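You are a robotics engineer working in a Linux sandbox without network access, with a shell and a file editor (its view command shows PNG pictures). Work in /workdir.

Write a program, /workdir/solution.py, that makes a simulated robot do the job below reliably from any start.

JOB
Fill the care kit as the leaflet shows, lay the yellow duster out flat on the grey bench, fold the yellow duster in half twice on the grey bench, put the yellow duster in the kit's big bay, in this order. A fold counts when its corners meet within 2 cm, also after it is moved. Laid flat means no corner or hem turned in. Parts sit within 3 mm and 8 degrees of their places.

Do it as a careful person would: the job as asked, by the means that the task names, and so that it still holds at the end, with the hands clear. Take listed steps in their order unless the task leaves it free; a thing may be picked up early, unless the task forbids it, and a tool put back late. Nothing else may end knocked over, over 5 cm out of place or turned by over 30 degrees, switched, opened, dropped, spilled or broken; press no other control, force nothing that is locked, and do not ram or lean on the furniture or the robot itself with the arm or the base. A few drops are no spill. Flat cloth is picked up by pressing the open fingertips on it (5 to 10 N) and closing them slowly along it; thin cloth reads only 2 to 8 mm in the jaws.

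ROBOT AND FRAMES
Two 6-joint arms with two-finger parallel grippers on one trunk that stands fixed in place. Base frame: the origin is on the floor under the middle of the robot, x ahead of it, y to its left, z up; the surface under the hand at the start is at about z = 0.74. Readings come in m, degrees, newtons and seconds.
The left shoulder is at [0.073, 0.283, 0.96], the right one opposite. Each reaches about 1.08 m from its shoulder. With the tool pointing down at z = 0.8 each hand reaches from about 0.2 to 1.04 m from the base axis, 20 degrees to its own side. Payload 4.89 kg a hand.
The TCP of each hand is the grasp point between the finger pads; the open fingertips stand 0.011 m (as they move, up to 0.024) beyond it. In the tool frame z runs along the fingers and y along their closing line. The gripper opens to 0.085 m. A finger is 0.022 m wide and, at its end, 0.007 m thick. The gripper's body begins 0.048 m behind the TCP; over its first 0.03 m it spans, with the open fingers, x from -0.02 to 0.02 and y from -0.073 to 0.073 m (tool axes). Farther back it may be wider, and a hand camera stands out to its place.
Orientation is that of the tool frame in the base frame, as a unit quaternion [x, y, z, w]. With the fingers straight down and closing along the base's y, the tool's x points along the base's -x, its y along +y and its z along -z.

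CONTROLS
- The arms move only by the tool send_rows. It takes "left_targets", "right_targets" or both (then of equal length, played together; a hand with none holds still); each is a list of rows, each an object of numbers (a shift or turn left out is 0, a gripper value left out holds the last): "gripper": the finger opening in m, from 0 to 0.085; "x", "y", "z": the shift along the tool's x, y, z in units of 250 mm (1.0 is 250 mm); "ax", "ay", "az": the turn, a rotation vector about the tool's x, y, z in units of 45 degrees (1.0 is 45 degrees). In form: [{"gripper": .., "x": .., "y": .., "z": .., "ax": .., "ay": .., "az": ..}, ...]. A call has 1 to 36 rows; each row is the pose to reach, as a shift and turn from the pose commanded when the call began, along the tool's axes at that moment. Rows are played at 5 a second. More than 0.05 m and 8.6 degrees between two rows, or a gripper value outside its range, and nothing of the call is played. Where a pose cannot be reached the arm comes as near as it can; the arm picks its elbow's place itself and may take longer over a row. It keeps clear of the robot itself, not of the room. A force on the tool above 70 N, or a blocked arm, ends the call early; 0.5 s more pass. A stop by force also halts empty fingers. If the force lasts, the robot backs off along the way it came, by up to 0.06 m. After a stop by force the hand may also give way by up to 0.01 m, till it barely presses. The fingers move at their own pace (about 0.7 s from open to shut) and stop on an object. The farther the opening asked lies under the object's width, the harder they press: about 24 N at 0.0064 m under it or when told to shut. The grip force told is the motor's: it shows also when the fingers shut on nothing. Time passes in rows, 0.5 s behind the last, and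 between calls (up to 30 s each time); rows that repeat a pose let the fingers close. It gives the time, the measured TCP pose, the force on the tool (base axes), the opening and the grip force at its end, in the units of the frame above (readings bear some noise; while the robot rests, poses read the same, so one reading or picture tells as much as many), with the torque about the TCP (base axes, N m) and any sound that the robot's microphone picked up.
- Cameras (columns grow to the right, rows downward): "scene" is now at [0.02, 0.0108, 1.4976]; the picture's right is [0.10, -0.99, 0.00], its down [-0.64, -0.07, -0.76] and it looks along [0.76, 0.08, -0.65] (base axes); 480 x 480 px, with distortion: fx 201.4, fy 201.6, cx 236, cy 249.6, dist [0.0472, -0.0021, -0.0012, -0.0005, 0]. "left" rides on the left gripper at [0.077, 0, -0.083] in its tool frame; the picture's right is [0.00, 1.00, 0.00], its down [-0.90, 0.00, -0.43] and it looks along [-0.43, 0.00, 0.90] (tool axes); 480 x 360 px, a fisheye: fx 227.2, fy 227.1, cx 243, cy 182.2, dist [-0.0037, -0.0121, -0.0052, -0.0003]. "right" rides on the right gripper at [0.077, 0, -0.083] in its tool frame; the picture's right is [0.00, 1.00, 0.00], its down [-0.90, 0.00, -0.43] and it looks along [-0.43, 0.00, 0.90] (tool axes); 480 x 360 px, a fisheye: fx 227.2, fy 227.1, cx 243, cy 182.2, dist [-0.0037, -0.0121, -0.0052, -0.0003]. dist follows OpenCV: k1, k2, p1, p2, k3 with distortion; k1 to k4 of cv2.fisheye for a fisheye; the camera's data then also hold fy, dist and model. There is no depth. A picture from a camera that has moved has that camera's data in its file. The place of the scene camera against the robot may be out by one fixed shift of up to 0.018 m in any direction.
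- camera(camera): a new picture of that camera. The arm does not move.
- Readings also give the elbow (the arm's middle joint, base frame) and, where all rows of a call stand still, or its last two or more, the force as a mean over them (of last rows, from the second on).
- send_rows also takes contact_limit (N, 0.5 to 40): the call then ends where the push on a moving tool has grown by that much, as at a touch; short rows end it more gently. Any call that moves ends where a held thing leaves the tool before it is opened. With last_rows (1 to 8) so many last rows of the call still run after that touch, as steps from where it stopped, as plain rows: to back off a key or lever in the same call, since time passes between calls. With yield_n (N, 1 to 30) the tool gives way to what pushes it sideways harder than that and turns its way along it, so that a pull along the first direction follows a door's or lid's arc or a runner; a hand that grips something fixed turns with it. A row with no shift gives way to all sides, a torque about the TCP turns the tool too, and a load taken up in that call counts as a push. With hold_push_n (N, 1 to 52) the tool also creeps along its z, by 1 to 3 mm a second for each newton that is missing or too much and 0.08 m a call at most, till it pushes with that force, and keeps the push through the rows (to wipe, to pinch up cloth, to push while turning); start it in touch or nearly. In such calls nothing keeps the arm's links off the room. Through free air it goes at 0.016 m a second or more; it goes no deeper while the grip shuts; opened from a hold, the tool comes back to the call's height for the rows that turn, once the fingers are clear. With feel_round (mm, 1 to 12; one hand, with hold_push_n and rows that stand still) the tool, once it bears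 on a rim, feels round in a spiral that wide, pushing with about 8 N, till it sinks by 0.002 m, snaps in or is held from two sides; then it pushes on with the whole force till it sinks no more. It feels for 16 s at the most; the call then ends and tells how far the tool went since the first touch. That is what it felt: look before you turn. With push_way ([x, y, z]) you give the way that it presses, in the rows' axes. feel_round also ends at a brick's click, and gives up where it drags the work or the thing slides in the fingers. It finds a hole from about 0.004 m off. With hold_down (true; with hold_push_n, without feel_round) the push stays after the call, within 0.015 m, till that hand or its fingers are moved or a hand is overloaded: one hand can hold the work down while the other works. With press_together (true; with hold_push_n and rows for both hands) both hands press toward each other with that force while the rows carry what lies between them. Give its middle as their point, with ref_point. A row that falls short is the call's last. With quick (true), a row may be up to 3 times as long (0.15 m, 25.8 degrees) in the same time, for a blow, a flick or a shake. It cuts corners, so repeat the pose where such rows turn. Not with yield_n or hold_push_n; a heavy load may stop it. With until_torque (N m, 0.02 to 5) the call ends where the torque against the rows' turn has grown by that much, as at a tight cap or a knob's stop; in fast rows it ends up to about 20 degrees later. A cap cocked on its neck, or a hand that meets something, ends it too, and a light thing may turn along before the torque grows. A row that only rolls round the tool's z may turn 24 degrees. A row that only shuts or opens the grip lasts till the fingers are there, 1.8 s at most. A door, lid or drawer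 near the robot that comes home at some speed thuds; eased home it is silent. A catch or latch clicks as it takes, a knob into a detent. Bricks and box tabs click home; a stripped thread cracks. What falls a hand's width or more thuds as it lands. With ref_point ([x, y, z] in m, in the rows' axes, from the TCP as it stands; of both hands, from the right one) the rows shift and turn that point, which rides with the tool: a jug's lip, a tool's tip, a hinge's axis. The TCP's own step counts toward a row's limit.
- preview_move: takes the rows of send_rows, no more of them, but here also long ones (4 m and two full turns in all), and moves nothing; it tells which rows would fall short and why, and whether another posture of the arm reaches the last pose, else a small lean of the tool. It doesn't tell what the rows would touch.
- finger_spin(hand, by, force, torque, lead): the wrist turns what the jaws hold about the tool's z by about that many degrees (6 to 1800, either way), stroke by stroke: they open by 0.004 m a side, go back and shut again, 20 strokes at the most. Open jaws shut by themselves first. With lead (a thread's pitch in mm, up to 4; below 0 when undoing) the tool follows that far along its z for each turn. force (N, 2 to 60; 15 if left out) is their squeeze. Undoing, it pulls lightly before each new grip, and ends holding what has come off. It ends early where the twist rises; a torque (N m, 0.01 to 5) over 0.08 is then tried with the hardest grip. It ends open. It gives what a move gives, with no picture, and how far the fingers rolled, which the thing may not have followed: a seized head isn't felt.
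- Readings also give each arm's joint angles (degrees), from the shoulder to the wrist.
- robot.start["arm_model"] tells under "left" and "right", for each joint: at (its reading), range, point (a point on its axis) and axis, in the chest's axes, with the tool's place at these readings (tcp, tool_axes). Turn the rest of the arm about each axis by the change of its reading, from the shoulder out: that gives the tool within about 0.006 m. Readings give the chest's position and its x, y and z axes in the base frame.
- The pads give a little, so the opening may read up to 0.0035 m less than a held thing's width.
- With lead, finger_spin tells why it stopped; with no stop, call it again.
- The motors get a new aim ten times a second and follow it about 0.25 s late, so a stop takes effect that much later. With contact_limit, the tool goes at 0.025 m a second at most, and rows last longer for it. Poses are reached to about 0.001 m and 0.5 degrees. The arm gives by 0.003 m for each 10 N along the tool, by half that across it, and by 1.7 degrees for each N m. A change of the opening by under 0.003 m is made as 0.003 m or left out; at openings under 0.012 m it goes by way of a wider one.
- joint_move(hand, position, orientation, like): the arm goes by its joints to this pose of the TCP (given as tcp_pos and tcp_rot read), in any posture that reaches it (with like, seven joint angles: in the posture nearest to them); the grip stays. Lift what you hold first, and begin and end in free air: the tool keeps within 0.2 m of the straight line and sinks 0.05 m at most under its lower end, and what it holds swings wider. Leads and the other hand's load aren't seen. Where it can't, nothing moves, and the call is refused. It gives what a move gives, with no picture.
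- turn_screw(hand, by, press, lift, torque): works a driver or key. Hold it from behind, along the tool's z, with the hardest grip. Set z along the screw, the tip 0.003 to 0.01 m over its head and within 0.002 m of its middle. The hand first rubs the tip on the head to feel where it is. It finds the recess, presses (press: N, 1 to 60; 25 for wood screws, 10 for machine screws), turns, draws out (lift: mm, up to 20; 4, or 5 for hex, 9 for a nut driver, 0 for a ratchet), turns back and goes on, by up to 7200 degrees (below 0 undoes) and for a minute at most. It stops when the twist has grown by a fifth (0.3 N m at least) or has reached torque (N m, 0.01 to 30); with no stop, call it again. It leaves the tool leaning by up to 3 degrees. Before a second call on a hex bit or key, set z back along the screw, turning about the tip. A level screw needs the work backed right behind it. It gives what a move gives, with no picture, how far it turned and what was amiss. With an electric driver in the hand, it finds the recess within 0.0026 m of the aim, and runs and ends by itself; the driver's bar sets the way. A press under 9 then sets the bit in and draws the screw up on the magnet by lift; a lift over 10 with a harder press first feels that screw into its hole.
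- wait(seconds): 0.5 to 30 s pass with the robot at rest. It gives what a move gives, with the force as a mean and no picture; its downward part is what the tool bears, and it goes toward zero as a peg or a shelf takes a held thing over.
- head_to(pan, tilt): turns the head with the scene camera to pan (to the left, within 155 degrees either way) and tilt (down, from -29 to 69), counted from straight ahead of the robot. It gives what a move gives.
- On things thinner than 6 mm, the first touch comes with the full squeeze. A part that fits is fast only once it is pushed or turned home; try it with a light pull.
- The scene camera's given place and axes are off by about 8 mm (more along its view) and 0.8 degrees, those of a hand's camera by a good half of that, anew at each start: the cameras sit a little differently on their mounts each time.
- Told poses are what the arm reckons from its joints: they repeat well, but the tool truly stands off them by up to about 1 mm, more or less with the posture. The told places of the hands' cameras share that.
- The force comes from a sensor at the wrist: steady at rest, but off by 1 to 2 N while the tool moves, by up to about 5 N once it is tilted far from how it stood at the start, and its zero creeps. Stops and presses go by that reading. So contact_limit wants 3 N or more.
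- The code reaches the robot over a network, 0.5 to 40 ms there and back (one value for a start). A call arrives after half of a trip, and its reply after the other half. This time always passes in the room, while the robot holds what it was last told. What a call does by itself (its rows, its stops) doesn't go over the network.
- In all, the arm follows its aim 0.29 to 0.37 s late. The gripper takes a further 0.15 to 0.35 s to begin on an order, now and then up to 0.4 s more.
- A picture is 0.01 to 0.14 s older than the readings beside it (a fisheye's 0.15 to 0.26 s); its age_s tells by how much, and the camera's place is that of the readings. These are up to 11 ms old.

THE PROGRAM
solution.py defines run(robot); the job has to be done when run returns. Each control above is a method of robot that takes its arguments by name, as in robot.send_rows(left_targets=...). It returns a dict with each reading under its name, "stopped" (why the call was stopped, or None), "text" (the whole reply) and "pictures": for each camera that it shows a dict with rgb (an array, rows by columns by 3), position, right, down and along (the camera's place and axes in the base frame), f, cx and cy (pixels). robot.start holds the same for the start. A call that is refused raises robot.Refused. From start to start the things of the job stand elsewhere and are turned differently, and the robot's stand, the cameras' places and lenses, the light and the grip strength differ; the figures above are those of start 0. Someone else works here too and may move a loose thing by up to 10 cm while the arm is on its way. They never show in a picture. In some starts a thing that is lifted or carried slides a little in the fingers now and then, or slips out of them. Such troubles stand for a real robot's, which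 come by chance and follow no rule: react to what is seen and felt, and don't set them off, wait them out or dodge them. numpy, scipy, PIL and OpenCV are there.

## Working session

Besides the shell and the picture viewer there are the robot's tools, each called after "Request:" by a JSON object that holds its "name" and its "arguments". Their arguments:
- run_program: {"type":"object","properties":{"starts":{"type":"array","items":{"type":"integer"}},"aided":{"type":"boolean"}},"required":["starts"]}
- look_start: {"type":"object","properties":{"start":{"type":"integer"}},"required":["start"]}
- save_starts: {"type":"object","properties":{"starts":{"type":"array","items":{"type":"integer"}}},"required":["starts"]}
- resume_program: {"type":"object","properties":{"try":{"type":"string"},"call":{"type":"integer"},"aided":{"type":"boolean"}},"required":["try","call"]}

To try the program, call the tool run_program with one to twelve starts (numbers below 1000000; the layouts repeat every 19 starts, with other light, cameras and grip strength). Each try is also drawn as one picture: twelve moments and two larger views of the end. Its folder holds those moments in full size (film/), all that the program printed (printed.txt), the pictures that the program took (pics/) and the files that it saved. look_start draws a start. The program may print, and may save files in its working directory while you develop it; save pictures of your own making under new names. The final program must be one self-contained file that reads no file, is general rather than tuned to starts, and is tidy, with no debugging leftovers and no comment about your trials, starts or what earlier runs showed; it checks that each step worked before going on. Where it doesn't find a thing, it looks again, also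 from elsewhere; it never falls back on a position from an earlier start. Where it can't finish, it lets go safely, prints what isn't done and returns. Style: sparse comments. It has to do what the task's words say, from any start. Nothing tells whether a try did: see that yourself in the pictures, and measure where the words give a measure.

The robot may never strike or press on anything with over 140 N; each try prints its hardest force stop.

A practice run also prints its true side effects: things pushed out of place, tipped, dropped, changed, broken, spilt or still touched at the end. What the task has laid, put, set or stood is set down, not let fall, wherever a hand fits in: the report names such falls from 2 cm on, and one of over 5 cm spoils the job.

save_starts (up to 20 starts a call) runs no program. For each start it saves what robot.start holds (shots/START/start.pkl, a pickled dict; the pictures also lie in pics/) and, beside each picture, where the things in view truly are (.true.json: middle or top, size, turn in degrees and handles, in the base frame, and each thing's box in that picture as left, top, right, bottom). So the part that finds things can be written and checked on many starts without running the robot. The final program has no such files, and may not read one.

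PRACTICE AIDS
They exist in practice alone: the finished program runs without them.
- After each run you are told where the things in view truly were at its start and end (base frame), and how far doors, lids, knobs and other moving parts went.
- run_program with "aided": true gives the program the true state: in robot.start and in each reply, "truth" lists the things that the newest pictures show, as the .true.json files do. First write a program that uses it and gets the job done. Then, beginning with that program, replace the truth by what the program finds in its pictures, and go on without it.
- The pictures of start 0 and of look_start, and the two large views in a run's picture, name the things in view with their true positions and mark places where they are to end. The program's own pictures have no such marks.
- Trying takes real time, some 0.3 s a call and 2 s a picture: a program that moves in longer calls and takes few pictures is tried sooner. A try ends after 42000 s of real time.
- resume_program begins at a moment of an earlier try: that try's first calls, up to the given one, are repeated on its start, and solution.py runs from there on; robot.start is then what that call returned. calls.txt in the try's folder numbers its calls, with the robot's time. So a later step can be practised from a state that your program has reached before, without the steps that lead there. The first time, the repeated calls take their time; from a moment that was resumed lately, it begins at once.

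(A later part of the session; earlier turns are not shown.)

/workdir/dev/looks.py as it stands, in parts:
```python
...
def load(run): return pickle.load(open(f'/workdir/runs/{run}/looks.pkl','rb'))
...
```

```bash
cd /workdir; cat src/c1_outline.py; cat dev/mk.sh dev/clothlog.py dev/resumed.py dev/exp14.py dev/exp15.py dev/cs.py
```

```text
# ---------------------------------------------------------------- seeing the duster

SIDE, PINCH, TIP = 0.313, 0.044, fingertip(0)


class Outline:
    """The duster from above; its points run anticlockwise, a millimetre apart."""

    def __init__(self, views, grid, allowed, z):
        yellow, seen = grid.mosaic(views, [view.yellow() for view in views], z)
        mask = cv2.morphologyEx(np.uint8((yellow > 0.5) & allowed), cv2.MORPH_OPEN, np.ones((7, 7)))
        contours = cv2.findContours(mask, cv2.RETR_EXTERNAL, cv2.CHAIN_APPROX_NONE)[0]
        contour = max(contours, key=cv2.contourArea, default=None)
        self.area = 0 if contour is None else cv2.contourArea(contour) * grid.cell ** 2 / SIDE ** 2
        if self.area < 0.04:
            raise Trouble("the duster is not in sight")
        self.grid, self.mask = grid, cv2.drawContours(np.zeros_like(mask), [contour], 0, 1, -1)
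        self.open = cv2.erode(np.uint8((seen > 0) & allowed), np.ones((5, 5)), borderValue=0)
        raw = gaussian_filter1d(grid.place(contour[:, 0, ::-1]), 1.5, axis=0, mode="wrap")
        raw = raw if cv2.contourArea(np.float32(raw), True) > 0 else raw[::-1]
        run = np.cumsum(norm(raw - np.roll(raw, 1, 0)))
        steps = np.arange(0, run[-1], 0.001)
        self.points = np.column_stack([*(np.interp(steps, run, v, period=run[-1]) for v in raw.T), np.full(len(steps), z)])
        self.middle = at(grid.xy[self.mask > 0].mean(0), z)
        self.whole = self.holds(self.points, self.open).all()
        self.quad = self.quadrangle()

    def holds(self, points, mask=None):
        index = (points[..., :2] - self.grid.low) / self.grid.cell
        return pick(self.mask if mask is None else mask, index[..., ::-1]) > 0

    def stretch(self, i, j):
        return np.roll(self.points, -i, 0)[:(j - i) % len(self.points) + 1]

    def angles(self, reach):
        """The inner angle at each point, between the points so many millimetres off."""
        a, b = (np.roll(self.points, s * reach, 0) - self.points for s in (-1, 1))
        return np.degrees(np.arctan2(np.cross(a, b)[:, 2], (a * b).sum(1))) % 360

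    def tips(self):
        """The outline's corners, each with a mark from 0 to 1 for looking like a corner of the cloth."""
        near, middling, far = map(self.angles, (14, 28, 55))
        tips = np.flatnonzero((middling == minimum_filter1d(middling, 41, mode="wrap")) & (middling < 150))
        return [(k, np.exp(-(max(near[k] - 104, 0) / 16) ** 2 - ((middling[k] - 95) / 17) ** 2 - ((far[k] - 92) / 22) ** 2))
                for k in tips]

    def quadrangle(self):
        """Where straight lines along its four sides meet; the first side is the one nearest to the robot."""
        yaw = wrap(cv2.minAreaRect(np.float32(self.points[:, :2]))[2], 90)
        ends = [np.argmax(self.points @ toward(yaw + way)) for way in (135, 225, 315, 45)]
        lines = []
        for i, j in zip(ends, np.roll(ends, -1)):
            side = self.stretch(i, j if j != i else j + 2)
            side = side[len(side) // 12:len(side) - len(side) // 12, :2]
            normal = np.linalg.svd(side - side.mean(0), full_matrices=False)[2][1]
            lines.append([*normal, normal @ side.mean(0)])
        pairs = np.stack([np.roll(lines, 1, 0), lines], 1)
        return np.array([at(np.linalg.lstsq(pair[:, :2], pair[:, 2], rcond=None)[0], self.middle[2]) for pair in pairs])

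    def sides(self):
        return norm(np.roll(self.quad, -1, 0) - self.quad)

    def flaw(self):
        """How far the outline strays from its quadrangle, and the quadrangle's corners from the outline."""
        quad = np.float32(self.quad[:, :2])
        strays = max(abs(cv2.pointPolygonTest(quad, p[:2].tolist(), True)) for p in self.points[::4])
        return strays, max(norm(self.points - corner).min() for corner in self.quad)

    def footing(self, tip, along, inward, hem):
        """Where to pinch it near this tip: both fingertips on the cloth, or at least astride of it."""
        a, b = (v.reshape(-1, 1) for v in np.meshgrid(np.arange(0.014, 0.1, 0.002), np.arange(-0.03, 0.07, 0.002)))
        places = tip + a * along + b * inward
        pads = places[:, None] + [0.009 * s * along + 0.027 * t * inward for s in (-1, 0, 1) for t in (-1, 1)]
        bare = 1 - self.holds(pads).mean(1) + 9 * ~self.holds(places)
        return places[np.argmin((a + abs(b - 0.03 * hem)).ravel() + (0.3 if hem else 0.04) * bare)]

    def pairs(self, last):
        """Pairs of places to lift it by, the best first, as (places, inward, whether along a hem)."""
        found = []
        for (i, first), (j, second) in itertools.permutations(self.tips(), 2):
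            a, b = self.points[[i, j]]
            length, along = norm(b - a), unit(b - a)
            inward = np.cross(UP, along)
            bulge = abs((self.stretch(i, j) - a) @ inward).max()
            straight = bulge < 0.016 and (max(first, second) > 0.25 or length > 0.26) or bulge < 0.04 and self.area > 0.6
            hem = (straight and self.area > 0.25 and 0.16 < length < SIDE + 0.02
                   and self.holds(self.stretch(i, j), self.open).mean() > 0.7)
            worth = 0.6 * min(length, 0.3) + 0.06 * (first + second) - 0.1 * (length > 0.35 and self.area > 0.36)
            if hem:
                worth = 0.3 + (0.4 + first + second) * min(length / 0.3, 1) ** 3 * (1 + 0.3 * inward @ last - 15 * bulge)
            if length > 0.13 and (hem or i < j):
                found.append((worth, (self.footing(a, along, inward, hem), self.footing(b, -along, inward, hem)), inward, hem))
        return [option[1:] for option in sorted(found, key=lambda option: -option[0])]

    def singles(self):
        """Places for one hand, as (place, closing line): near its corners first, then farther in."""
        tips = [self.points[k] for k, _ in sorted(self.tips(), key=lambda tip: -tip[1])]
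        places = []
        for depth, tip in itertools.product((0.04, 0.075), tips):
            near = self.points[norm(self.points - tip) < 0.04]
            inward = unit(near.mean(0) - tip)
            places.append((tip + depth * inward, inward))
        places += [(self.middle, toward(way)) for way in (0, 90)]
        return [(place, way) for place, way in places if self.holds(place)]
#!/bin/bash
# dev build: sources + logging hooks + experiment
cd /workdir; (cat src/*.py; echo; echo "import sys; sys.path.insert(0,'/workdir/dev')"; for f in "$@"; do cat dev/$f; done) > solution.py; python3 -m py_compile solution.py && python3 -m pyflakes solution.py 2>/dev/null | grep -v "may be undefined\|unable to detect" | head
REC=[]
def pv(v): return (v.rgb,v.p,v.R,v.focal,v.middle,v.k,v.hand)
_oi=Outline.__init__
def oi(s,views,grid,allowed,z):
    t=SPY[0].duster(); sc=SC[0]
    REC.append(dict(n=SPY[0].n,views=[pv(v) for v in views],low=grid.low,shape=grid.shape,allowed=np.packbits(allowed),z=z,true=t,front=sc.front,tray=(sc.tray.p,heading(sc.tray.R[:,0])),stage=STAGE[0],last=DU[0].last))
    pickle.dump(REC,open('looks.pkl','wb'))
    _oi(s,views,grid,allowed,z)
    c=np.array(t[0]); d=norm(c[:,None]-c)
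    say('LOOK',STAGE[0],'area %.2f'%s.area,'open',t[1],'whole',int(s.whole),'sides',mm(s.sides()),'flaw',mm(s.flaw()),'true',mm([d[0,1],d[1,2],d[2,3],d[3,0],d[0,2],d[1,3]]),'top',t[2])
Outline.__init__=oi
STAGE=['']; SC=[None]; DU=[None]
for nm in ('spread','fold','fold_again','stow'): hook(Duster,nm,before=lambda s,*a,nm=nm:STAGE.__setitem__(0,nm))
hook(Duster,'__init__',before=lambda s,sc:(SC.__setitem__(0,sc),DU.__setitem__(0,s)))
def _g(s,spots,*a):
    REC[-1]['spots']=[p+R[:,2]*0.02 for p,R in spots.values()]; pickle.dump(REC,open('looks.pkl','wb'))
hook(Duster,'gather',before=_g)
hook(Duster,'drag_out',before=lambda s,spots,l,apart,yaws,away:say('DRAG away',away,'apart %.3f'%apart,list(yaws.values()),[ang(R) for p,R in spots.values()]))
for nm in ('release','smooth'): hook(Duster,nm,before=lambda s,*a:say('  release apart %.3f'%norm(s.arms[0].p-s.arms[1].p),[a.width for a in s.arms]))
hook(Duster,'unfurl',before=lambda s,*a:say('UNFURL'))
_p=Rig.play
def p2(s,rows,**o):
    r=_p(s,rows,**o)
    if 'hold_push_n' in o and 'feel_round' not in o: say('  pinch z',np.array([a.tcp[2] for a in rows]),[a.width for a in rows],np.array([a.force for a in rows]).round(1).tolist())
    if r and not o: say('  SHORT',r,[(a.side,a.tcp,rows[a][-1][0],round(a.roll(a.tcp,a.axes)),np.degrees(norm(rotvec(a.axes.T@rows[a][-1][1]))).round()) for a in rows],'gap',s.gap({}))
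    return r
Rig.play=p2
hook(Duster,'let_go',before=lambda s:say('  LETGO',[a.width for a in s.arms]))
import re
def resumed(robot,run):
    spy=SPY[0]=Spy(robot); rig=Rig(spy); sc=Scene(rig)
    l=[l for l in open(f'/workdir/runs/{run}/log.txt') if ' front ' in l][0]
    v=[np.array([float(x) for x in re.split(r'[, ]+',m.strip()) if x]) for m in re.findall(r'\[([-\d., ]+)\]',l)]
    sc.front=float(re.search(r'front (\S+)',l)[1]); sc.tray=Tray(v[0],0); sc.end=v[0][1]+.315
    sc.leaflet=Leaflet(v[1],float(re.search(r'leaflet \[.*?\] (\S+)',l)[1])); sc.board=Board([v[0][0],v[0][1]-.645],0)
    rig.left.mount[:]=v[-2]/1000; rig.right.mount[:]=v[-1]/1000; rig.left.parked=at([.42,min(.5,sc.end-.2)],1.02),down()
    sc.parts={n:sc.tray.seated(n) for n in HOLES}
    for a in rig.arms: a.grip=round(a.width,3) if a.width>.015 else 0
    return Duster(sc)
NS=[0]
def snap(tag,cams=('left','right')):
    spy=SPY[0]; ims=[]
    for c in cams:
        rgb=np.asarray(spy.camera(camera=c)['pictures'][c]['rgb']); ims.append(rgb[::-1,::-1] if c!='scene' else rgb[60:420])
    t=spy.duster(); c=np.array(t[0]); say('SNAP',tag,mm(c),t[1:],[a.width for a in DU[0].arms])
    im=np.ascontiguousarray(np.vstack(ims)[...,::-1]); cv2.putText(im,tag,(5,20),0,.7,(0,255,0),2); cv2.imwrite('snap%02d.png'%NS[0],im); NS[0]+=1
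@quiet
def run(robot):
    spy=SPY[0]=Spy(robot); rig=Rig(spy); scene=Scene(rig); scene.survey()
    scene.parts={n:scene.tray.seated(n) for n in HOLES}
    d=Duster(scene); o=d.spread()
    try: d.stow(d.fold_again(d.fold(o))); say('ALL DONE')
    except Trouble as t: say('FAILED',t); d.let_go(); d.look()
@quiet
def run(robot):
    d=resumed(robot,'036_start34')
    _pl=Rig.play
    def pl(s,rows,**o):
        if 'hold_push_n' in o: snap('before')
        r=_pl(s,rows,**o)
        if 'hold_push_n' in o: snap('ploughed')
        return r
    Rig.play=pl
    _f=Duster.follow
    def fo(s,route,*a):
        if s.arms[0].grip==0:
            for k,st in enumerate(route): _f(s,[st],a[0] if a else .1,1); snap('step%d'%k)
        else: _f(s,route,*a)
    Duster.follow=fo
    d.stow(d.look(BENCH+.007))
import sys,glob,re,os
# short cloth log
for d in sorted(glob.glob(f'/workdir/runs/{sys.argv[1]}_start*'),key=lambda d:int(d.split('start')[1])):
    out=[]
    for l in open(d+'/log.txt'):
        if 'LOOK' in l:
            st=l.split('LOOK ')[1].split()[0]; out.append(re.search(r'open (\S+)',l)[1].lstrip('0')+('' if st=='spread' else '('+st+')')+('' if 'whole 1' in l else 'w'))
        elif 'DRAG' in l: out.append('A' if 'away True' in l else 'T')
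        elif 'UNFURL' in l: out.append('U')
        elif l.startswith('duster:'): out.append('<'+l[8:].strip()[:34]+'>')
        elif 'FAILED' in l or 'DONE' in l or re.match(r'\S*(Error|Trouble|Lost|Refused)',l): out.append('!'+l.strip()[-50:])
    print(d.split('start')[1],' '.join(out))
```

```bash
cd /workdir; cat src/b4_scene.py; cat dev/kitlog.py; cat dev/exp11.py
```

```text
# ---------------------------------------------------------------- the scene

class Scene:
    """What is known of the bench, and moves that keep clear of it."""

    def __init__(self, rig):
        self.rig, self.parts = rig, {}
        self.duster = np.zeros((0, 3))
        self.tray = self.board = self.leaflet = None

    def survey(self):
        """Finds the things on the bench, and where the cameras really sit on the hands."""
        for x, y in (0.56, 0.3), (0.68, 0.34), (0.5, 0.36), (0.62, 0.2):
            high = {arm: at([x, arm.sign * y], 1.07) for arm in self.rig.arms}
            self.rig.move({arm: [(at(arm.p, max(arm.p[2], 1.06)),), (p, arm.leaning(p, down()), OPEN)]
                           for arm, p in high.items()}, rest=2)
            try:
                return self.find_things(*map(self.rig.look, self.rig.arms))
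            except Trouble as trouble:
                print("survey:", trouble)
        raise Lost("the things on the bench could not be made out")

    def calibrate(self, arm, slab, views):
        fit([slab], views, reaches=np.geomspace(0.01, 0.001, 10), mount=arm.mount)
        if slab.sharp < 0.7:
            arm.mount[:] = 0
            raise Trouble("the %s camera's views do not agree" % arm.side)

    def find_things(self, left_view, right_view):
        left, right = self.rig.arms
        views = [left_view, right_view]
        self.tray = Tray.find([left_view], Grid([0.3, -0.2], [1.2, 0.8], 0.004))
        if self.tray is None or self.tray.sharp < 0.45:
            raise Trouble("the tray is not in sight")
        beside = Grid([0.3, -0.8], [1.2, self.tray.p[1] - 0.3], 0.004)
        self.board = Board.find([right_view], beside)
        if self.board is None or self.board.sharp < 0.3:
            raise Trouble("the parts board is not in sight")
        self.front, self.end = bench_edges(views, self.tray)
        behind = Grid([self.front + 0.25, -0.6], [self.front + 0.75, 0.7], 0.004)
        self.leaflet = Leaflet.find(views, behind)
        left.parked = at([0.42, min(0.5, self.end - 0.2)], 1.02), down()
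        self.update()

        holes = self.tray.place((0.06, 0), BENCH)
        of_tray = self.views(left, [(holes - [0.06, 0, 0], 0, 0.27), (holes, 75, 0.14), (holes, -75, 0.14),
                                    (holes + [0.03, 0, 0], 0, 0.14)])
        self.calibrate(left, self.tray, [left_view, *of_tray])
        self.park(left)
        of_parts = self.views(right, [(self.board.p + [x, y, 0], yaw, height) for x, y, yaw, height in (
            (-0.06, 0, 0, 0.26), (0, -0.03, 80, 0.21), (0, 0.03, -80, 0.21), (0.1, -0.02, 0, 0.22))])
        self.calibrate(right, self.board, [right_view, *of_parts])
        around = Grid([self.front - 0.03, self.board.p[1] - 0.3], self.board.p + 0.33, 0.003)
        found = sum((search(name, of_parts, around) for name in HOLES), [])
        for part in sorted(found, key=lambda part: -part.mark):
            if part.mark > SURE and part.name not in self.parts and all(
                    norm(part.p - other.p) > 0.02 for other in self.parts.values()):
                self.parts[part.name] = part
        for part in self.parts.values():
            self.seat(part)
        fit([self.board, *self.parts.values()], of_parts, reaches=(0.002, 0.001, 0.001), mount=right.mount)
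        views += of_tray + of_parts
        self.front, self.end = bench_edges(views, self.tray)
        self.leaflet = Leaflet.find(views, behind)
        self.chart_duster(views)

    def chart_duster(self, views):
        grid = Grid([self.front, -0.7], [self.front + 0.55, 0.7], 0.005)
        yellow, seen = grid.mosaic(views, [view.yellow() for view in views], BENCH + 0.01)
        mask = (yellow > 0.5) & (self.tray.outside(grid.xy) > 0.005) & (self.leaflet.outside(grid.xy) > 0.01)
        for part in self.parts.values():
            mask &= norm(grid.xy - part.p[:2]) > 0.04
        mask = cv2.morphologyEx(mask.astype(np.uint8), cv2.MORPH_OPEN, np.ones((5, 5)))
        height = np.minimum(0.03 + 2 * grid.cell * cv2.distanceTransform(mask, cv2.DIST_L2, 3), 0.08)
        cells = (mask > 0) & (np.indices(mask.shape) % 2 == 0).all(0)
        self.duster = np.vstack([np.column_stack([grid.xy[cells], BENCH + s * height[cells]]) for s in (0.4, 1)])
        self.update()

    def update(self, without=None):
        """Gathers points on all that the hands have to keep clear of."""
        skins = [part.skin(0.007)[0] for part in self.others(without)]
        self.cloud = np.vstack([self.duster, self.leaflet.skin(), *skins])

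    def others(self, name):
        return [part for part in self.parts.values() if part.name != name]

    def level(self, points):
        """The height of what carries things at these places."""
        z = np.where(np.asarray(points)[..., 0] < self.front - 0.01, 0, BENCH)
        z = np.where(self.board.solid(points), Board.top, z)
        z = np.where(self.tray.outside(points) == 0, FLOOR, z)
        return np.where(self.tray.solid(points), Tray.top, z)

    def seat(self, part):
        """Holds a part that rests on one level to that level in further fits."""
        rims = part.rims()
        levels = self.level(rims)
        sink = rims[:, 2].min() - levels.max()
        if np.ptp(levels) == 0 and abs(sink) < 0.005 and (abs(part.axis[2]) > 0.99 or abs(part.axis[2]) < 0.1):
            if abs(part.axis[2]) > 0.99:
                part.R = frame(np.sign(part.axis[2]) * UP)
                part.allow(0.02, 0.0003, 0.002)
            part.p[2] -= part.rims()[:, 2].min() - levels.max()

    def walls(self, centres, radii):
        """How far these balls stay from the wall at the bench's left end, its lamp, and the shelf over the back."""
        shelf = norm(np.maximum([self.front + 0.43, 1.28] - centres[:, ::2], 0))
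        lamp = norm(np.maximum((centres - [self.front + 0.16, self.end - 0.04, 1.06]) * [1, -1, 1], 0))
        return (np.min([self.end + 0.03 - centres[:, 1], shelf, lamp], 0) - radii).min()

    def headroom(self, p, R, *openings):
        """How far the gripper stays above the bench, the board and the tray."""
        middles, sizes = (np.vstack(v) for v in zip(*map(hand_boxes, openings)))
        points = p + (middles[:, None] + sizes[:, None] * CORNERS).reshape(-1, 3) @ R.T
        return (points[:, 2] - self.level(points)).min()

    def room(self, arm, p, R, opening, held=None):
        """The least distance from the arm, and from what it holds, to the things around; and to what is below."""
        middles, sizes = hand_boxes(opening)
        near = self.cloud[norm(self.cloud - p + 0.08 * R[:, 2]) < 0.23]
        gaps = [0.1, norm(np.maximum(abs(((near - p) @ R)[:, None] - middles) - sizes, 0)).min(initial=1)]
        centres, radii = arm.balls(p, R)
        gaps.append(self.walls(centres, radii))
        centres, radii = centres[18:54], radii[18:54]
        gaps.append((norm(self.cloud[self.cloud[:, 2] > 0.85][::3, None] - centres) - radii).min(initial=1))
        below = [self.headroom(p, R, opening), (centres[:, 2] - radii).min() - Tray.top]
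        if held:
            gaps.append(held.distance(near).min(initial=1))
            below.append((held.rims()[:, 2] - self.level(held.rims())).min())
        return min(gaps), min(below)

    def travel(self, arm, p, R, opening=None, held=None, rest=2):
        """Goes to this pose on the free level that asks for the least way up or down."""
        wide = max(arm.grip, opening or 0) if held is None else 2 * held.radius
        far = norm((p - arm.p)[:2]) > 0.1
        levels = max(arm.p[2], p[2]) + 0.012 * np.arange(-20, 25)
        for z in sorted(levels[levels > BENCH], key=lambda z: abs(z - arm.p[2]) + abs(z - p[2]) - 0.1 * z):
            ends = [(at(q, z), arm.leaning(at(q, z), S, 0.012)) for q, S in ((arm.p, arm.R), (p, R))]
            angle, pose = arm.between(*ends)
            poses = [pose(s) for s in np.linspace(0, 1, 2 + int(max(norm(p - arm.p) / 0.02, angle / 10)))]
            carried = [held and held.moved(q + S @ arm.R.T @ (held.p - arm.p) - held.p, S @ arm.R.T) for q, S in poses]
            rooms = (self.room(arm, *pose, wide, part) for pose, part in zip(poses, carried))
            if all(around > 0.012 and below > (0.075 if far else 0.012) for around, below in rooms):
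                break
        else:
            raise Trouble("the %s hand has no free way" % arm.side)
        poses.append((p, R))
        if p is not arm.parked[0] and min(self.rig.gap({arm: pose}) for pose in poses) < 0.12:
            self.park(self.rig.other(arm))
        if min(self.rig.gap({arm: pose}) for pose in poses) < min(0.03, self.rig.gap({}) - 0.005):
            raise Trouble("the arms are in each other's way")
        self.rig.move({arm: [ends[0], (*ends[1], opening), (p, R)]}, speed=0.13 if held else 0.22, rest=rest)

    def park(self, arm):
        """Takes the arm off to its own side."""
        if norm(arm.p - arm.parked[0]) > 0.02:
            top = at(arm.p, max(arm.p[2], 0.92))
            self.rig.go(arm, top, arm.leaning(top, arm.R, 0.012))
            self.travel(arm, *arm.parked, rest=0)

    def views(self, arm, wishes):
        """Pictures from above these places (place, yaw, height of the hand), as far as the hand can get there."""
        views = []
        for xy, yaw, height in wishes:
            for back in np.arange(0, 0.3, 0.02):
                p = at(xy[:2] - back * unit(xy - arm.base)[:2], BENCH + height)
                R = arm.leaning(p, down(yaw))
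                if self.rig.allows(arm, p, R) and R[2, 2] < -0.8 and min(self.room(arm, p, R, OPEN)) > 0.02:
                    self.travel(arm, p, R, OPEN)
                    views.append(self.rig.look(arm))
                    break
        if not views:
            raise Trouble("the %s hand cannot get a view" % arm.side)
        return views

    def nearest(self, xy):
        return min(self.rig.arms, key=lambda arm: norm(arm.base[:2] - xy[:2]))
from dbg import *
TN=dict(zip(HOLES,['cream filler stick','orange filler stick','brown filler stick','black filler stick','round wax brush','green wax tin','red wax tin','oil bottle']))
SPY=[None]
def mm(v): return np.round(np.array(v)*1000,1).tolist()
def err(part):
    t=SPY[0].T.get(TN[part.name])
    return 'no truth' if not t else 'err %s tilt %.0f/%s'%(mm(part.p-t['centre']),np.degrees(np.arccos(np.clip(part.axis[2],-1,1))),t['tilt'])
def hook(cls,name,before=None,after=None):
    f=getattr(cls,name)
    def g(self,*a,**k):
        if before: before(self,*a,**k)
        r=f(self,*a,**k)
        if after: after(self,r,*a,**k)
        return r
    setattr(cls,name,g)
say=lambda *a:SPY[0].say(*a)
def ang(R): return 'yaw %.0f lean %.0f'%(heading(R[:,1])-90,np.degrees(np.arccos(min(1,-R[2,2]))))
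hook(Scene,'survey',after=lambda s,r:[say('front',round(s.front,3),'tray',s.tray.p,round(s.tray.sharp,2),'board',round(s.board.sharp,2),'leaflet',s.leaflet.p,round(heading(s.leaflet.R[:,0])),round(s.leaflet.sharp,2),(SPY[0].T.get('care kit leaflet') or {}).get('centre'),mm(s.rig.left.mount),mm(s.rig.right.mount))]+[print('    ',p.name,round(p.mark,2),err(p)) for p in s.parts.values()])
hook(Kit,'take',before=lambda s,g:say('TAKE',g.part.name,g.arm.side,g.part.p,ang(g.R),'open',round(g.opening,3),'worth',round(g.worth,3)),after=lambda s,r,g:say('  took w',g.arm.width,'mark %.2f'%g.part.mark,err(g.part)))
hook(Kit,'enter',before=lambda s,*a:say('  hold in hand',err(s.carried()),'w',s.held.arm.width))
hook(Kit,'looks_seated',after=lambda s,r:say('  SEATED',r,err(s.scene.tray.seated(s.held.part.name))))
hook(Kit,'set_down',before=lambda s,spin,place:say('SET',place,ang(spin@s.held.R)))
hook(Kit,'insert',before=lambda s,spin:say('INSERT',ang(spin@s.held.R)),after=lambda s,r,spin:[say('  home',s.is_home(p.name),'mark %.2f'%p.mark,mm(p.p-s.scene.tray.seated(p.name).p),err(p)) for p in list(s.scene.parts.values())[-1:]])
hook(Kit,'follow_tray',after=lambda s,r,*a:say('  tray went',mm(r),round(s.scene.tray.sharp,2)))
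hook(Kit,'lower',after=lambda s,r,*a:say('  lower',r,'foot',mm(s.carried().rims()[:,2].min()-BENCH),s.held.arm.force))
hook(Kit,'seek',before=lambda s,n,l:say('SEEK',n,l),after=lambda s,r,n,l:say('  found',s.scene.parts[n].p,'%.2f'%s.scene.parts[n].mark,err(s.scene.parts[n])))
hook(Kit,'inspect',after=lambda s,r:say('INSPECT',r,[(round(float(p.mark),2),mm(norm(p.p-s.scene.tray.seated(p.name).p)),round(np.degrees(np.arccos(p.axis[2])))) for p in s.scene.parts.values() if hasattr(p,'mark')]))
hook(Kit,'abandon',before=lambda s:say('ABANDON'))


def dump(s,*a):
    sc=s.scene; pickle.dump(dict(parts={n:(p.p,p.axis) for n,p in sc.parts.items()},duster=sc.duster,front=sc.front,end=sc.end,slabs=[(t.p,heading(t.R[:,0])) for t in (sc.tray,sc.board,sc.leaflet)]),open('scene%d.pkl'%SPY[0].n,'wb'))
hook(Kit,'choose_stage',after=lambda s,r,p,u,anyhow:anyhow and (say('ANYHOW',bool(r)),dump(s)))
@quiet
def run(robot):
    spy=SPY[0]=Spy(robot); rig=Rig(spy); scene=Scene(rig); scene.survey(); Kit(scene).fill(); say('KIT DONE')
```

```bash
cd /workdir; cat src/b5_kit.py
```

```text
# ---------------------------------------------------------------- filling the kit

# The width that the jaws meet, and the heights on the part where its fingertips end from above and cross it aslant.
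HOLDS = {"stick": (0.0156, 0.04, 0.052), "brush": (0.0288, 0.056, 0.066), "tin": (0.05, 0.021, 0.026),
         "bottle": (0.034, 0.032, 0.042)}


class Grasp:
    """A way to take a part: the hand's axes, and how far the fingertips pass the axis at some height on it."""

    def __init__(self, arm, part, R, height, past, play):
        self.arm, self.R, self.height, self.past = arm, R, height, past
        self.width = HOLDS[part.name.split()[-1]][0]
        self.opening = min(OPEN, self.width + 2 * play)
        self.aim(part)

    def aim(self, part):
        self.part = part
        crossing = part.p + part.axis * (self.height - part.height / 2)
        self.p = crossing + self.R[:, 2] * (self.past - fingertip(self.width))

    def after(self, p, spin):
        """The hand's pose that has turned the part by spin and brought its middle to p."""
        return p + spin @ (self.p - self.part.p), spin @ self.R


class Kit:
    def __init__(self, scene):
        self.scene, self.rig = scene, scene.rig
        self.held = self.last = None
        self.doubted, self.failed = [], []

    def fill(self):
        for name in HOLES:
            if name not in self.scene.parts:
                self.seek(name, self.scene.board.p)
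        for _ in range(3):
            for name in HOLES:
                if not self.is_home(name):
                    self.bring_home(name)
            if self.inspect():
                return
        raise Trouble("not all parts sit in the kit")

    def is_home(self, name):
        part = self.scene.parts.get(name)
        if part is None:
            return False
        off = part.p - self.scene.tray.seated(name).p
        return norm(off[:2]) < 0.003 and -0.007 < off[2] < 0.003 and part.axis[2] > 0.993

    def inspect(self):
        """Looks at the tray anew, and at each part in its hole."""
        scene = self.scene
        holes = scene.tray.place((0.08, 0), BENCH)
        views = scene.views(self.rig.left, [(holes, 60, 0.15), (holes, -60, 0.15), (holes + [0.03, 0, 0], 0, 0.15)])
        self.follow_tray(views)
        for name in HOLES:
            if name not in scene.parts or scene.tray.outside(scene.parts[name].p) == 0:
                self.check_hole(name, views)
        return all(map(self.is_home, HOLES))

    def check_hole(self, name, views):
        scene = self.scene
        part = scene.tray.seated(name)
        part.allow(0.002, 0.003, 0.04)
        scene.parts.pop(name, None)
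        if part.shows(views, [scene.tray, *scene.others(name)]):
            scene.parts[name] = part

    def follow_tray(self, views, others=()):
        """Fits the tray to these views, finding it anew if it was moved; tells how far it went."""
        scene, old = self.scene, self.scene.tray
        home = [name for name in HOLES if self.is_home(name)]
        tray = Tray(old.p, heading(old.R[:, 0]))
        fit([tray], views, [*others, *map(old.seated, home)], (0.003, 0.002, 0.001, 0.001))
        if tray.sharp < 0.6:
            tray = Tray.find(views, Grid(old.p - 0.35, old.p + 0.35, 0.004), others)
            if tray is None or tray.sharp < 0.55:
                raise Trouble("the tray is not in sight")
        scene.tray = tray
        scene.parts.update({name: tray.seated(name) for name in home})
        return norm(tray.p - old.p)

    def bring_home(self, name):
        scene = self.scene
        self.last = scene.board.p
        for _ in range(14):
            try:
                if name not in scene.parts:
                    self.seek(name, self.last)
                if self.is_home(name):
                    return
                self.last = scene.parts[name].p
                scene.update(name)
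                self.advance(scene.parts[name])
            except Trouble as trouble:
                print("%s: %s" % (name, trouble))
                if self.held:
                    self.abandon()
                scene.parts.pop(name, None)
            scene.update()
        raise Trouble("the %s is not in the kit" % name)

    def seek(self, name, last):
        """Looks for a part: first where it was last, then all over the bench."""
        scene = self.scene
        if scene.tray.outside(last) < 0.03:
            self.inspect()
        sweep = [at([scene.front + x, y], 0) for x in (0.13, 0.32, 0.5) for y in scene.end - np.arange(0.12, 1.2, 0.25)]
        sweep = [place for place in sweep if scene.leaflet.outside(place) > 0.02]
        for place in (last, *sorted(sweep, key=lambda p: norm(p[:2] - last[:2]))):
            if name in scene.parts:
                return
            try:
                self.spot(name, place, scene.views(scene.nearest(place), [
                    (place - [0.02, 0, 0], 0, 0.23), (place - [0, 0.03, 0], 70, 0.2), (place + [0, 0.03, 0], -70, 0.2)]))
            except Trouble as trouble:
                print("%s: %s" % (name, trouble))
        if name not in scene.parts:
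            raise Lost("the %s is nowhere to be seen" % name)

    def spot(self, name, place, views):
        scene, best = self.scene, SURE
        grid = Grid([max(place[0] - 0.25, scene.front - 0.03), place[1] - 0.25], place + 0.25, 0.003)
        for level, aslant in (BENCH + 0.004, False), (Tray.top, False), (BENCH + 0.004, True):
            found = search(name, views, grid, scene.others(name), level, aslant) if best < 0.68 else []
            for part in [part for part in found if not scene.leaflet.screens(part.p)][:2]:
                scene.seat(part)
                if part.settle(views, [scene.tray, *scene.others(name)], (0.002, 0.001)) > best:
                    scene.parts[name], best = part, part.mark + 0.05

    def advance(self, part):
        """One carry: into its hole if the left hand can do that, else to where and how it serves better."""
        direct = part.axis[2] > 0.998 and self.choose_direct(part)
        if direct:
            self.take(direct[0])
            return self.insert(direct[1])
        stances = [True] if part.axis[2] > 0.7 else [True, False] if part.axis[2] > -0.7 else [False]
        for upright, anyhow in [(upright, False) for upright in stances] + [(stances[-1], True)]:
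            plan = self.choose_stage(part, upright, anyhow)
            if plan:
                self.take(plan[0])
                return self.set_down(*plan[1:])
        self.failed = []
        self.scene.duster = self.scene.duster[norm(self.scene.duster - part.p) > 0.11]
        raise Trouble("no hand can take it")

    def grasps(self, part, arm, anyhow=False):
        """The ways to take the part where it is, the best first; anyhow, also those that only get it out."""
        _, tips, crossing = HOLDS[part.name.split()[-1]]
        options = []
        if abs(part.axis[2]) > 0.7:
            upright = part.axis[2] > 0
            pitches = (0, 15) if part.name == "brush" else (0, 15, 30)
            pitches = (-45, -55) if not upright else (-20, 0, 20, 40) if anyhow else pitches
            for yaw, pitch in itertools.product(range(-180, 180, 15), pitches):
                R = aligning(UP, part.axis * np.sign(part.axis[2])) @ down(yaw, pitch)
                height = tips + 0.0003 * abs(pitch) if upright else part.height / 2
                options.append((R, height, [0] if upright else [0.012, 0], 0.0003 * abs(pitch) + 2e-5 * abs(yaw)))
        else:
            heights = part.height * np.array([0.15, 0.32, 0.5, 0.68, 0.85]) if anyhow else [crossing]
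            leans, rolls = ((0, -25, 25), (0, -20, 20)) if anyhow else ((0, 42, 52), (0,))
            for height, lean, roll, side in itertools.product(heights, leans, rolls, (0, 180)):
                R = turn(part.axis, roll) @ turn(np.cross(UP, part.axis), lean) @ down(heading(part.axis) + side)
                cost = anyhow * (0.2 * abs(height - part.height / 2) + 0.0002 * abs(lean) + 0.0004 * abs(roll))
                options.append((R, height, np.arange(min(part.radius, 0.014), -0.003, -0.001), cost))
        grasps = (self.tried(arm, part, *option) for option in options)
        return sorted(filter(None, grasps), key=lambda grasp: -grasp.worth)

    def tried(self, arm, part, R, height, depths, cost):
        """The deepest and widest grasp of this kind that there is room for."""
        for play in 0.012, 0.008, 0.004:
            deep = (Grasp(arm, part, R, height, past, play) for past in depths)
            grasp = next((g for g in deep if self.scene.headroom(g.p, R, g.width, g.opening) > 0.0015), None)
            if grasp is None:
                continue
            if any(arm is a and norm(grasp.p - p) < 0.012 and norm(rotvec(R.T @ S)) < 0.35 for a, p, S in self.failed):
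                return None
            if not (arm.reaches(grasp.p, R) and self.rig.allows(arm, grasp.p - 0.04 * R[:, 2], R)):
                return None
            around, below = self.scene.room(arm, grasp.p, R, grasp.opening)
            if around > 0.002 and below > 0.001:
                grasp.worth = min(around, 0.02) + play - cost + 2 * min(grasp.past, 0.003)
                return grasp
        return None

    def choose(self, grasps, place, axis):
        """The best grasp, and the turn to go with it, that bring the part to this place and axis."""
        best, kinds = None, []
        for grasp in grasps:
            kinds.append(round(20 * grasp.R[:, 2] @ grasp.part.axis + 3 * grasp.R[:, 0] @ grasp.part.axis))
            if kinds.count(kinds[-1]) > 3:
                continue
            arm = grasp.arm
            tipped = aligning(grasp.part.axis, axis)
            for yaw in range(-180, 180, 15) if axis[2] else [0]:
                spin = turn(UP, yaw) @ tipped
                p, R = grasp.after(place, spin)
                worth = grasp.worth - 6e-5 * abs(arm.roll(p, R)) - 1e-5 * abs(yaw)
                if R[2, 2] > -0.6 or best and worth + 0.02 < best[0]:
                    continue
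                if arm.reaches(p + 0.03 * UP, R, 0.008) and self.rig.allows(arm, p - 0.04 * R[:, 2], R):
                    around, below = self.scene.room(arm, p, R, grasp.width + 0.016)
                    worth += min(around, 0.02)
                    if around > 0.004 and below > 0.002 and (not best or worth > best[0]):
                        best = worth, grasp, spin, place
        return best and best[1:]

    def choose_direct(self, part):
        return self.choose(self.grasps(part, self.rig.left), self.scene.tray.seated(part.name).p, UP)

    def free_spots(self, part, margin, arm):
        """Level places with room for the part, which this hand and the left one reach; the handiest first."""
        scene = self.scene
        xy = Grid([scene.front + 0.06, -0.4], [scene.front + 0.42, 0.5], 0.015).xy.reshape(-1, 2)
        xy = xy[np.ptp(scene.level(xy[:, None] + margin * ring(1, 0.5)[:, :2]), axis=1) == 0]
        xy = xy[(scene.level(xy) < Tray.top) & (norm(xy - self.rig.left.base[:2]) < 0.88) & (norm(xy - arm.base[:2]) < 0.9)]
        free = np.array([norm(scene.cloud[:, :2] - spot).min() for spot in xy])
        cost = (norm(xy - part.p[:2]) + norm(xy - scene.tray.place(HOLES[part.name], 0)[:2])
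                - 6 * np.minimum(free, 0.08) + 0.1 * (scene.level(xy) == Board.top))
        spots = []
        for k in np.argsort(cost):
            if free[k] > margin and all(norm(xy[k] - spot[:2]) > 0.045 for spot in (part.p, *spots)):
                spots.append(at(xy[k], scene.level(xy[k])))
        return spots[:20]

    def choose_stage(self, part, upright, anyhow):
        """A plan to put the part down, upright or lying, where the next carry will work."""
        ways = [UP] if upright else [toward(way) for way in (90, -90, 135, -135, 180, 45, -45)]
        for arm in sorted(self.rig.arms, key=lambda arm: norm(arm.base - part.p) - 0.3 * arm.sign):
            grasps = self.grasps(part, arm, anyhow)
            spots = self.free_spots(part, 0.012 + (part.radius if upright else 0.05), arm) if grasps else []
            for spot, way in itertools.product(spots, ways):
                standing = spot + UP * part.height / 2
                later = Part(part.name, standing if upright else spot + UP * part.radius, way)
                plan = self.choose(grasps, later.p, way)
                if plan and (self.choose_direct(later) if upright else
                             any(self.choose(self.grasps(later, hand), standing, UP) for hand in self.rig.arms)):
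                    return plan
        return None

    def take(self, grasp):
        scene, rig, arm, name = self.scene, self.rig, grasp.arm, grasp.part.name
        others = [scene.tray, *scene.others(name)]
        confirmed = any(norm(grasp.part.p - p) < 0.004 for p in self.doubted)
        self.failed.append((arm, grasp.p, grasp.R))
        back = grasp.R[:, 2] * (0.045 if grasp.part.radius > 0.02 else 0.07)
        scene.update()
        scene.travel(arm, grasp.p - back, arm.leaning(grasp.p - back, grasp.R, 0.008), OPEN)
        scene.update(name)
        views = []
        for opening in OPEN, grasp.opening, grasp.opening:
            views.append(rig.look(arm))
            part = grasp.part.moved(0)
            part.slack = grasp.part.slack
            scene.seat(part)
            if part.shows(views, others) and (confirmed or part.moved(0).shows(views[-1:], others)):
                grasp.aim(part)
            elif not confirmed:
                self.doubted.append(grasp.part.p)
                self.failed.pop()
                raise Trouble("it does not show where it was")
            if opening == OPEN:
                rig.go(arm, grasp.p - 0.6 * back, grasp.R, grasp.opening, rest=1)
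            if norm(grasp.p - arm.p) < 0.0012:
                break
            self.held = grasp
            if rig.go(arm, grasp.p, rest=2, contact_limit=6):
                raise Trouble("the hand touched something on its way to it")
        self.held, self.doubted = grasp, []
        rig.go(arm, grip=0, rest=1)
        if not -0.011 < arm.width - grasp.width < 0.003:
            raise Trouble("the jaws did not close on it")
        grasp.p, grasp.R = arm.tcp, arm.axes
        grasp.part.p -= grasp.R[:, 1] * ((grasp.part.p - grasp.p) @ grasp.R[:, 1])
        del scene.parts[name]
        rig.go(arm, arm.p + 0.012 * UP, speed=0.06)
        self.failed = []

    def carried(self):
        """The held part, where the hand has it now."""
        grasp, arm = self.held, self.held.arm
        spin = arm.R @ grasp.R.T
        return grasp.part.moved(arm.p + spin @ (grasp.part.p - grasp.p) - grasp.part.p, spin)

    def holds(self):
        return self.held.arm.grip == 0 and self.held.arm.width > self.held.width - 0.012

    def lower(self, depth, speed=0.008):
        """Goes down until the part bears on something; tells whether it does."""
        arm = self.held.arm
        stopped = self.rig.go(arm, arm.p - depth * UP, speed=speed, contact_limit=3.5)
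        if stopped:
            self.rig.go(arm, rest=1)
        if not self.holds():
            raise Trouble("it slipped out of the hand")
        return bool(stopped)

    def set_down(self, spin, place):
        self.scene.travel(self.held.arm, *self.held.after(place + 0.02 * UP, spin), held=self.carried())
        self.lower(0.032)
        self.let_go()

    def insert(self, spin):
        scene, grasp, arm = self.scene, self.held, self.held.arm
        name = grasp.part.name
        for radius in 3, 5, 7:
            scene.travel(arm, *grasp.after(scene.tray.seated(name).p + (DEPTH + 0.018) * UP, spin), held=self.carried())
            went = self.follow_tray([self.rig.look(arm)], [self.carried()])
            scene.update(name)
            if went < 0.01 and self.enter(*grasp.after(scene.tray.seated(name).p, spin), radius):
                break
        else:
            print("%s: it does not find its hole" % name)
            return self.set_aside()
        self.let_go()
        view = self.rig.look(arm)
        self.follow_tray([view])
        self.check_hole(name, [view])
        if not self.is_home(name):
            self.inspect()

    def enter(self, p, R, radius):
        """Feels the part into the hole, on whose floor it stands at this pose; tells whether it got there."""
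        rig, arm = self.rig, self.held.arm

        def arrived():
            high = arm.tcp[2] - p[2]
            return high < 0.0035 or high < DEPTH - 0.002 and self.looks_seated()

        rig.go(arm, at(p, arm.p[2]), R, rest=1)
        for high, speed in (DEPTH + 0.002, 0.01), (DEPTH - 0.004, 0.004), (-0.004, 0.008):
            if self.lower(arm.p[2] - p[2] - high, speed):
                break
        if arrived():
            return True
        rig.play({arm: [(arm.p, arm.R, 0)] * 4}, hold_push_n=7, feel_round=radius, push_way=(R.T @ -UP).tolist())
        rig.go(arm, arm.p + 0.002 * UP)
        self.lower(max(arm.p[2] - p[2], 0) + 0.006, 0.005)
        if arrived():
            return True
        rig.go(arm, at(arm.p, p[2] + DEPTH + 0.018), speed=0.03)
        return False

    def looks_seated(self):
        """Whether the held part shows on its hole's floor, rather than higher up."""
        scene, name = self.scene, self.held.part.name
        view = self.rig.look(self.held.arm)
        parts = [scene.tray.seated(name).moved(high * UP) for high in (0, 0.008, DEPTH)]
        for part in parts:
            part.allow(0.001, 0.002, 0.02)
            part.settle([view], [scene.tray, *scene.others(name)], (0.002, 0.001))
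        return parts[0].sharp > max([0.5] + [part.sharp for part in parts if part.p[2] > parts[0].p[2] + 0.004])

    def set_aside(self):
        grasp = self.held
        for spot in self.free_spots(self.carried(), 0.012 + grasp.part.radius, grasp.arm):
            plan = self.choose([grasp], spot + UP * grasp.part.height / 2, UP)
            if plan:
                return self.set_down(*plan[1:])
        raise Trouble("there is no room to set it aside")

    def let_go(self):
        grasp, arm = self.held, self.held.arm
        self.rig.settle(arm)
        self.rig.go(arm, arm.p + UP * np.clip(0.0003 * arm.force[2] - 0.0003, 0, 0.005))
        part = self.carried()
        self.rig.go(arm, grip=min(OPEN, grasp.width + 0.016), rest=1)
        self.held, self.last = None, part.p
        part.p[2] += np.clip(self.scene.level(part.p) - part.rims()[:, 2].min(), -0.016, 0)
        self.scene.seat(part)
        self.scene.parts[part.name] = part
        p = arm.p - arm.R[:, 2] * (0.04 if part.radius > 0.02 else 0.062)
        self.rig.move({arm: [(arm.p - 0.03 * arm.R[:, 2],), (p, arm.leaning(p, arm.R, 0.008)), (None, None, OPEN)]},
                      speed=0.1, rest=1)

    def abandon(self):
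        """Puts down whatever is still in the hand, and backs away."""
        arm = self.held.arm
        self.rig.settle(arm)
        self.rig.go(arm, rest=2)
        if self.holds():
            self.lower(np.clip(self.carried().rims()[:, 2].min() - BENCH + 0.01, 0.005, 0.2))
        self.let_go()
```

```bash
cd /workdir; cat dev/dbg.py; tail -22 runs/036_start34/log.txt | cut -c1-260; grep -n "BAY\b\|^BAY\|FLOOR" src/b3_tray.py | head; grep -i "duster" runs/036_start34/printed.txt | tail -3 | cut -c1-600; ls runs/036_start34 | head -20
```

```text
import os,time,pickle,numpy as np,cv2
import sys,traceback
VERB=True
def quiet(f):
    def run(robot):
        sys.stdout=open('log.txt','w',buffering=1)
        try: f(robot)
        except Exception: traceback.print_exc(file=sys.stdout)
        sys.stdout=sys.__stdout__
    return run
np.set_printoptions(precision=4,suppress=True,linewidth=200)
class Spy:
    def __init__(s,robot):
        s._r=robot; s.start=robot.start; s.Refused=robot.Refused; s.T={}; s.n=0; s.t=robot.start.get('time',0); s.t0=time.time(); s._up(robot.start); s.log=[]
    def _up(s,r):
        for t in r.get('truth') or []: s.T[t['name']]=t
    def __getattr__(s,k):
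        f=getattr(s._r,k)
        def g(**kw):
            r=f(**kw); s.n+=1; s.t=r.get('time',s.t); s.reply=r
            if k=='camera':
                s._up(r); c=kw['camera']; s.log.append((s.n,c,r.get('truth'),getattr(s,'last',s.start)[c+'_gripper_width']))
                pickle.dump(s.log,open('truthlog.pkl','wb'))
            else: s.last=r
            import re
            tx=' | '.join(l for l in r['text'].split('\n') if l.strip() and not re.match(r"(time|left_|right_|chest|head pan|(left|right) joints allow)",l))
            tx=re.sub(r'[^|]*as much as was asked[^|]*','',tx).strip(' |')
            if r.get('stopped') and not tx and VERB: tx='stop '+r['stopped'][:60]+str([r[a+'_tcp_pos'] for a in('left','right') if a+'_targets' in kw])
            if k!='camera' and tx: print(f'   [{s.n}] {k}:',tx[:330])
            return r
        return g
    def say(s,*a): print(f'[{s.n} {s.t:.0f}s {time.time()-s.t0:.0f}r]',*a,flush=True)
    def duster(s):
        d=s.T.get('yellow duster')
        return (d['own_corners'],d['lies_open'],d['top_z']) if d else None
def startno(): return int(os.getcwd().split('start')[-1].split('_')[0])
def draw(name,view,grid,o=None,pts=(),z=0.743,true=None):
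    im=np.ascontiguousarray(view.sample(view.rgb,grid.points(z)))
    px=lambda p:tuple(int(v) for v in ((np.asarray(p[:2])-grid.low)/grid.cell)[::-1])
    if o is not None: cv2.polylines(im,[np.array([px(c) for c in o.corners])],True,(0,0,255),1)
    for p,c in zip(pts,[(255,0,0),(0,160,0)]*4): cv2.circle(im,px(p),9,c,2)
    for p in (true if true is not None else []): cv2.drawMarker(im,px(p),(255,0,255),cv2.MARKER_CROSS,10,2)
    cv2.imwrite(name,im[::-1,::-1,::-1])
[69 177s 654r] DRAG away True apart 0.279 [0, 0] ['yaw -270 lean 0', 'yaw -270 lean 0']
[72 196s 708r]   pinch z [0.7654 0.7658] [0.0032, 0.0041] [[0.1, 0.8, 6.7], [0.2, -0.1, 6.9]]
   [75] send_rows: stop stopped in row 1 (right hand): the force on the tool changed[[0.4658, 0.2712, 1.1317], [0.4674, -0.0125, 1.1333]]
[79 213s 793r]   release apart 0.276 [0.0024, 0.0024]
[80 218s 815r]   pinch z [0.7628 0.7634] [0.0449, 0.044] [[-1.0, -1.7, 4.4], [-1.9, 1.5, 3.8]]
[84 226s 825r] LOOK spread area 0.98 open 0.95 whole 0 sides [313.3, 323.4, 318.8, 284.8] flaw [16.4, 7.8] true [311.0, 307.3, 297.2, 317.0, 427.8, 443.4] top 0.757
[84 226s 825r] DRAG away False apart 0.286 [-180, 0] ['yaw -90 lean 0', 'yaw 90 lean 0']
[87 238s 852r]   pinch z [0.7657 0.7657] [0.0024, 0.0024] [[-0.8, 0.4, 6.8], [-0.0, -0.4, 6.4]]
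   [90] send_rows: stop stopped in row 1 (left hand): the force on the tool changed [[0.7048, 0.2749, 1.0976], [0.7042, -0.018, 1.0961]]
[94 252s 916r]   release apart 0.283 [0.0024, 0.0024]
[95 257s 937r]   pinch z [0.7634 0.7633] [0.044, 0.0449] [[0.8, -3.4, 5.7], [1.3, 3.0, 4.6]]
[99 261s 943r] LOOK spread area 1.01 open 1.0 whole 1 sides [318.8, 307.0, 317.9, 315.1] flaw [5.3, 5.9] true [303.3, 312.1, 307.5, 316.0, 430.7, 445.3] top 0.751
[102 273s 971r]   pinch z [0.7653 0.7657] [0.0024, 0.0024] [[-1.0, 0.5, 6.7], [-0.2, -0.4, 6.4]]
[105 283s 1021r]   release apart 0.283 [0.0024, 0.0024]
[111 292s 1036r] LOOK fold area 0.51 open 0.51 whole 1 sides [160.8, 313.2, 158.6, 317.2] flaw [7.0, 10.2] true [316.0, 5.7, 311.0, 9.1, 312.1, 315.0] top 0.756
[114 303s 1074r]   pinch z [0.7663 0.7675] [0.0053, 0.0077] [[1.8, -0.6, 8.4], [2.5, -0.8, 9.2]]
[116 309s 1117r]   release apart 0.127 [0.0041, 0.0041]
[122 318s 1141r] LOOK fold_again area 0.27 open 0.27 whole 1 sides [166.5, 158.9, 162.9, 158.4] flaw [5.7, 7.8] true [21.2, 6.7, 17.0, 9.5, 14.5, 23.1] top 0.759
[125 330s 1192r]   pinch z [0.7677 0.7666] [0.0121, 0.0041] [[2.0, -2.5, 6.4], [1.5, 2.3, 5.5]]
[128 342s 1268r]   release apart 0.135 [0.0109, 0.0036]
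[135 358s 1294r] LOOK stow area 0.30 open 0.3 whole 0 sides [236.5, 213.0, 137.0, 167.8] flaw [27.8, 65.5] true [33.3, 128.9, 34.7, 120.9, 117.1, 133.7] top 0.782
[135 358s 1294r] ALL DONE
10:BAY = np.array([[-0.1565, -0.1115], [0.035, 0.1115]])
11:FLOOR, DEPTH = BENCH + 0.006, 0.016
96:    top, half, yaws = FLOOR + DEPTH, np.array([0.165, 0.12]), range(-180, 180, 3)
100:        lines = [(self.points, self.tangents), rectangle(*BAY)]
106:        return super().solid(points) & ~((xy > BAY[0]) & (xy < BAY[1])).all(-1)
110:        part = Part(name, self.place(HOLES[name], FLOOR))
calls.txt
film
film.png
log.txt
looks.pkl
pics
printed.txt
solution.py
truthlog.pkl
```

```bash
cd /workdir; python3 - <<'E'
import pickle,numpy as np
R=pickle.load(open('runs/036_start34/looks.pkl','rb'))
for r in R[-4:]:
    print(r['stage'],r['front'],r['true'], r.get('spots'))
E
cat shots/34/pics/*scene*.true.json 2>/dev/null | python3 -c "
import json,sys
d=json.load(sys.stdin)
for t in (d if isinstance(d,list) else d.get('things',d)):
    if 'duster' in str(t)[:60]: print(t)
" 2>&1 | cut -c1-900; ls shots | head -30 | tr '\n' ' '
```

```text
spread 0.405 ([[0.412, -0.025, 0.741], [0.715, -0.039, 0.741], [0.723, 0.273, 0.741], [0.416, 0.291, 0.741]], 1.0, 0.751) [array([0.42543321, 0.12966354, 0.75124786]), array([0.70828335, 0.11857935, 0.75124786])]
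fold 0.405 ([[0.42, 0.101, 0.741], [0.736, 0.105, 0.741], [0.732, 0.109, 0.741], [0.421, 0.11, 0.742]], 0.51, 0.756) [array([0.72006431, 0.09970215, 0.74897447]), array([ 0.71896767, -0.02689549,  0.74897447])]
fold_again 0.405 ([[0.428, 0.105, 0.741], [0.441, 0.1, 0.757], [0.437, 0.102, 0.752], [0.428, 0.114, 0.744]], 0.27, 0.759) [array([0.57105681, 0.094654  , 0.75001192]), array([ 0.56553408, -0.03608951,  0.75001192])]
stow 0.405 ([[0.447, 0.499, 0.764], [0.478, 0.498, 0.752], [0.417, 0.386, 0.771], [0.4, 0.39, 0.741]], 0.3, 0.782) None
Traceback (most recent call last):
  File "<string>", line 3, in <module>
    d=json.load(sys.stdin)
json.decoder.JSONDecodeError: Expecting value: line 1 column 1 (char 0)
0 1 10 11 12 13 14 15 16 17 18 2 3 4 5 6 7 8 9 
```

```bash
cd /workdir; python3 - <<'E'
import pickle
L=pickle.load(open('runs/036_start34/truthlog.pkl','rb'))
for k in (-5,-3,-1):
    n,c,T,w=L[k]
    for t in T:
        if 'duster' in t['name'] or ('kit' in t['name'] and k==-1): print(n,t)
E
cat runs/036_start34/printed.txt | tail -12 | cut -c1-400
```

```text
110 {'name': 'yellow duster', 'centre': [0.578, 0.034, 0.743], 'corners': [[0.421, 0.11, 0.742], [0.424, -0.045, 0.756], [0.734, -0.045, 0.754], [0.736, 0.105, 0.741]], 'top_z': 0.756, 'own_corners': [[0.42, 0.101, 0.741], [0.736, 0.105, 0.741], [0.732, 0.109, 0.741], [0.421, 0.11, 0.742]], 'lies_open': 0.51}
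121 {'name': 'yellow duster', 'centre': [0.504, 0.032, 0.744], 'corners': [[0.421, -0.044, 0.751], [0.577, -0.051, 0.741], [0.583, 0.109, 0.742], [0.428, 0.114, 0.744]], 'top_z': 0.759, 'own_corners': [[0.428, 0.105, 0.741], [0.441, 0.1, 0.757], [0.437, 0.102, 0.752], [0.428, 0.114, 0.744]], 'lies_open': 0.27}
135 {'name': 'yellow duster', 'centre': [0.519, 0.407, 0.756], 'corners': [[0.447, 0.499, 0.764], [0.444, 0.329, 0.765], [0.589, 0.36, 0.776], [0.604, 0.505, 0.768]], 'top_z': 0.782, 'own_corners': [[0.447, 0.499, 0.764], [0.478, 0.498, 0.752], [0.417, 0.386, 0.771], [0.4, 0.39, 0.741]], 'lies_open': 0.3}
135 {'name': "kit's big bay", 'top': [0.544, 0.435, 0.746], 'size': [0.224, 0.192], 'yaw': -90.0}
135 {'name': 'care kit tray', 'centre': [0.605, 0.435, 0.751], 'size': [0.24, 0.33, 0.022], 'yaw': -90.0, 'tilt': 0, 'foot_top_z': [0.74, 0.762]}
```

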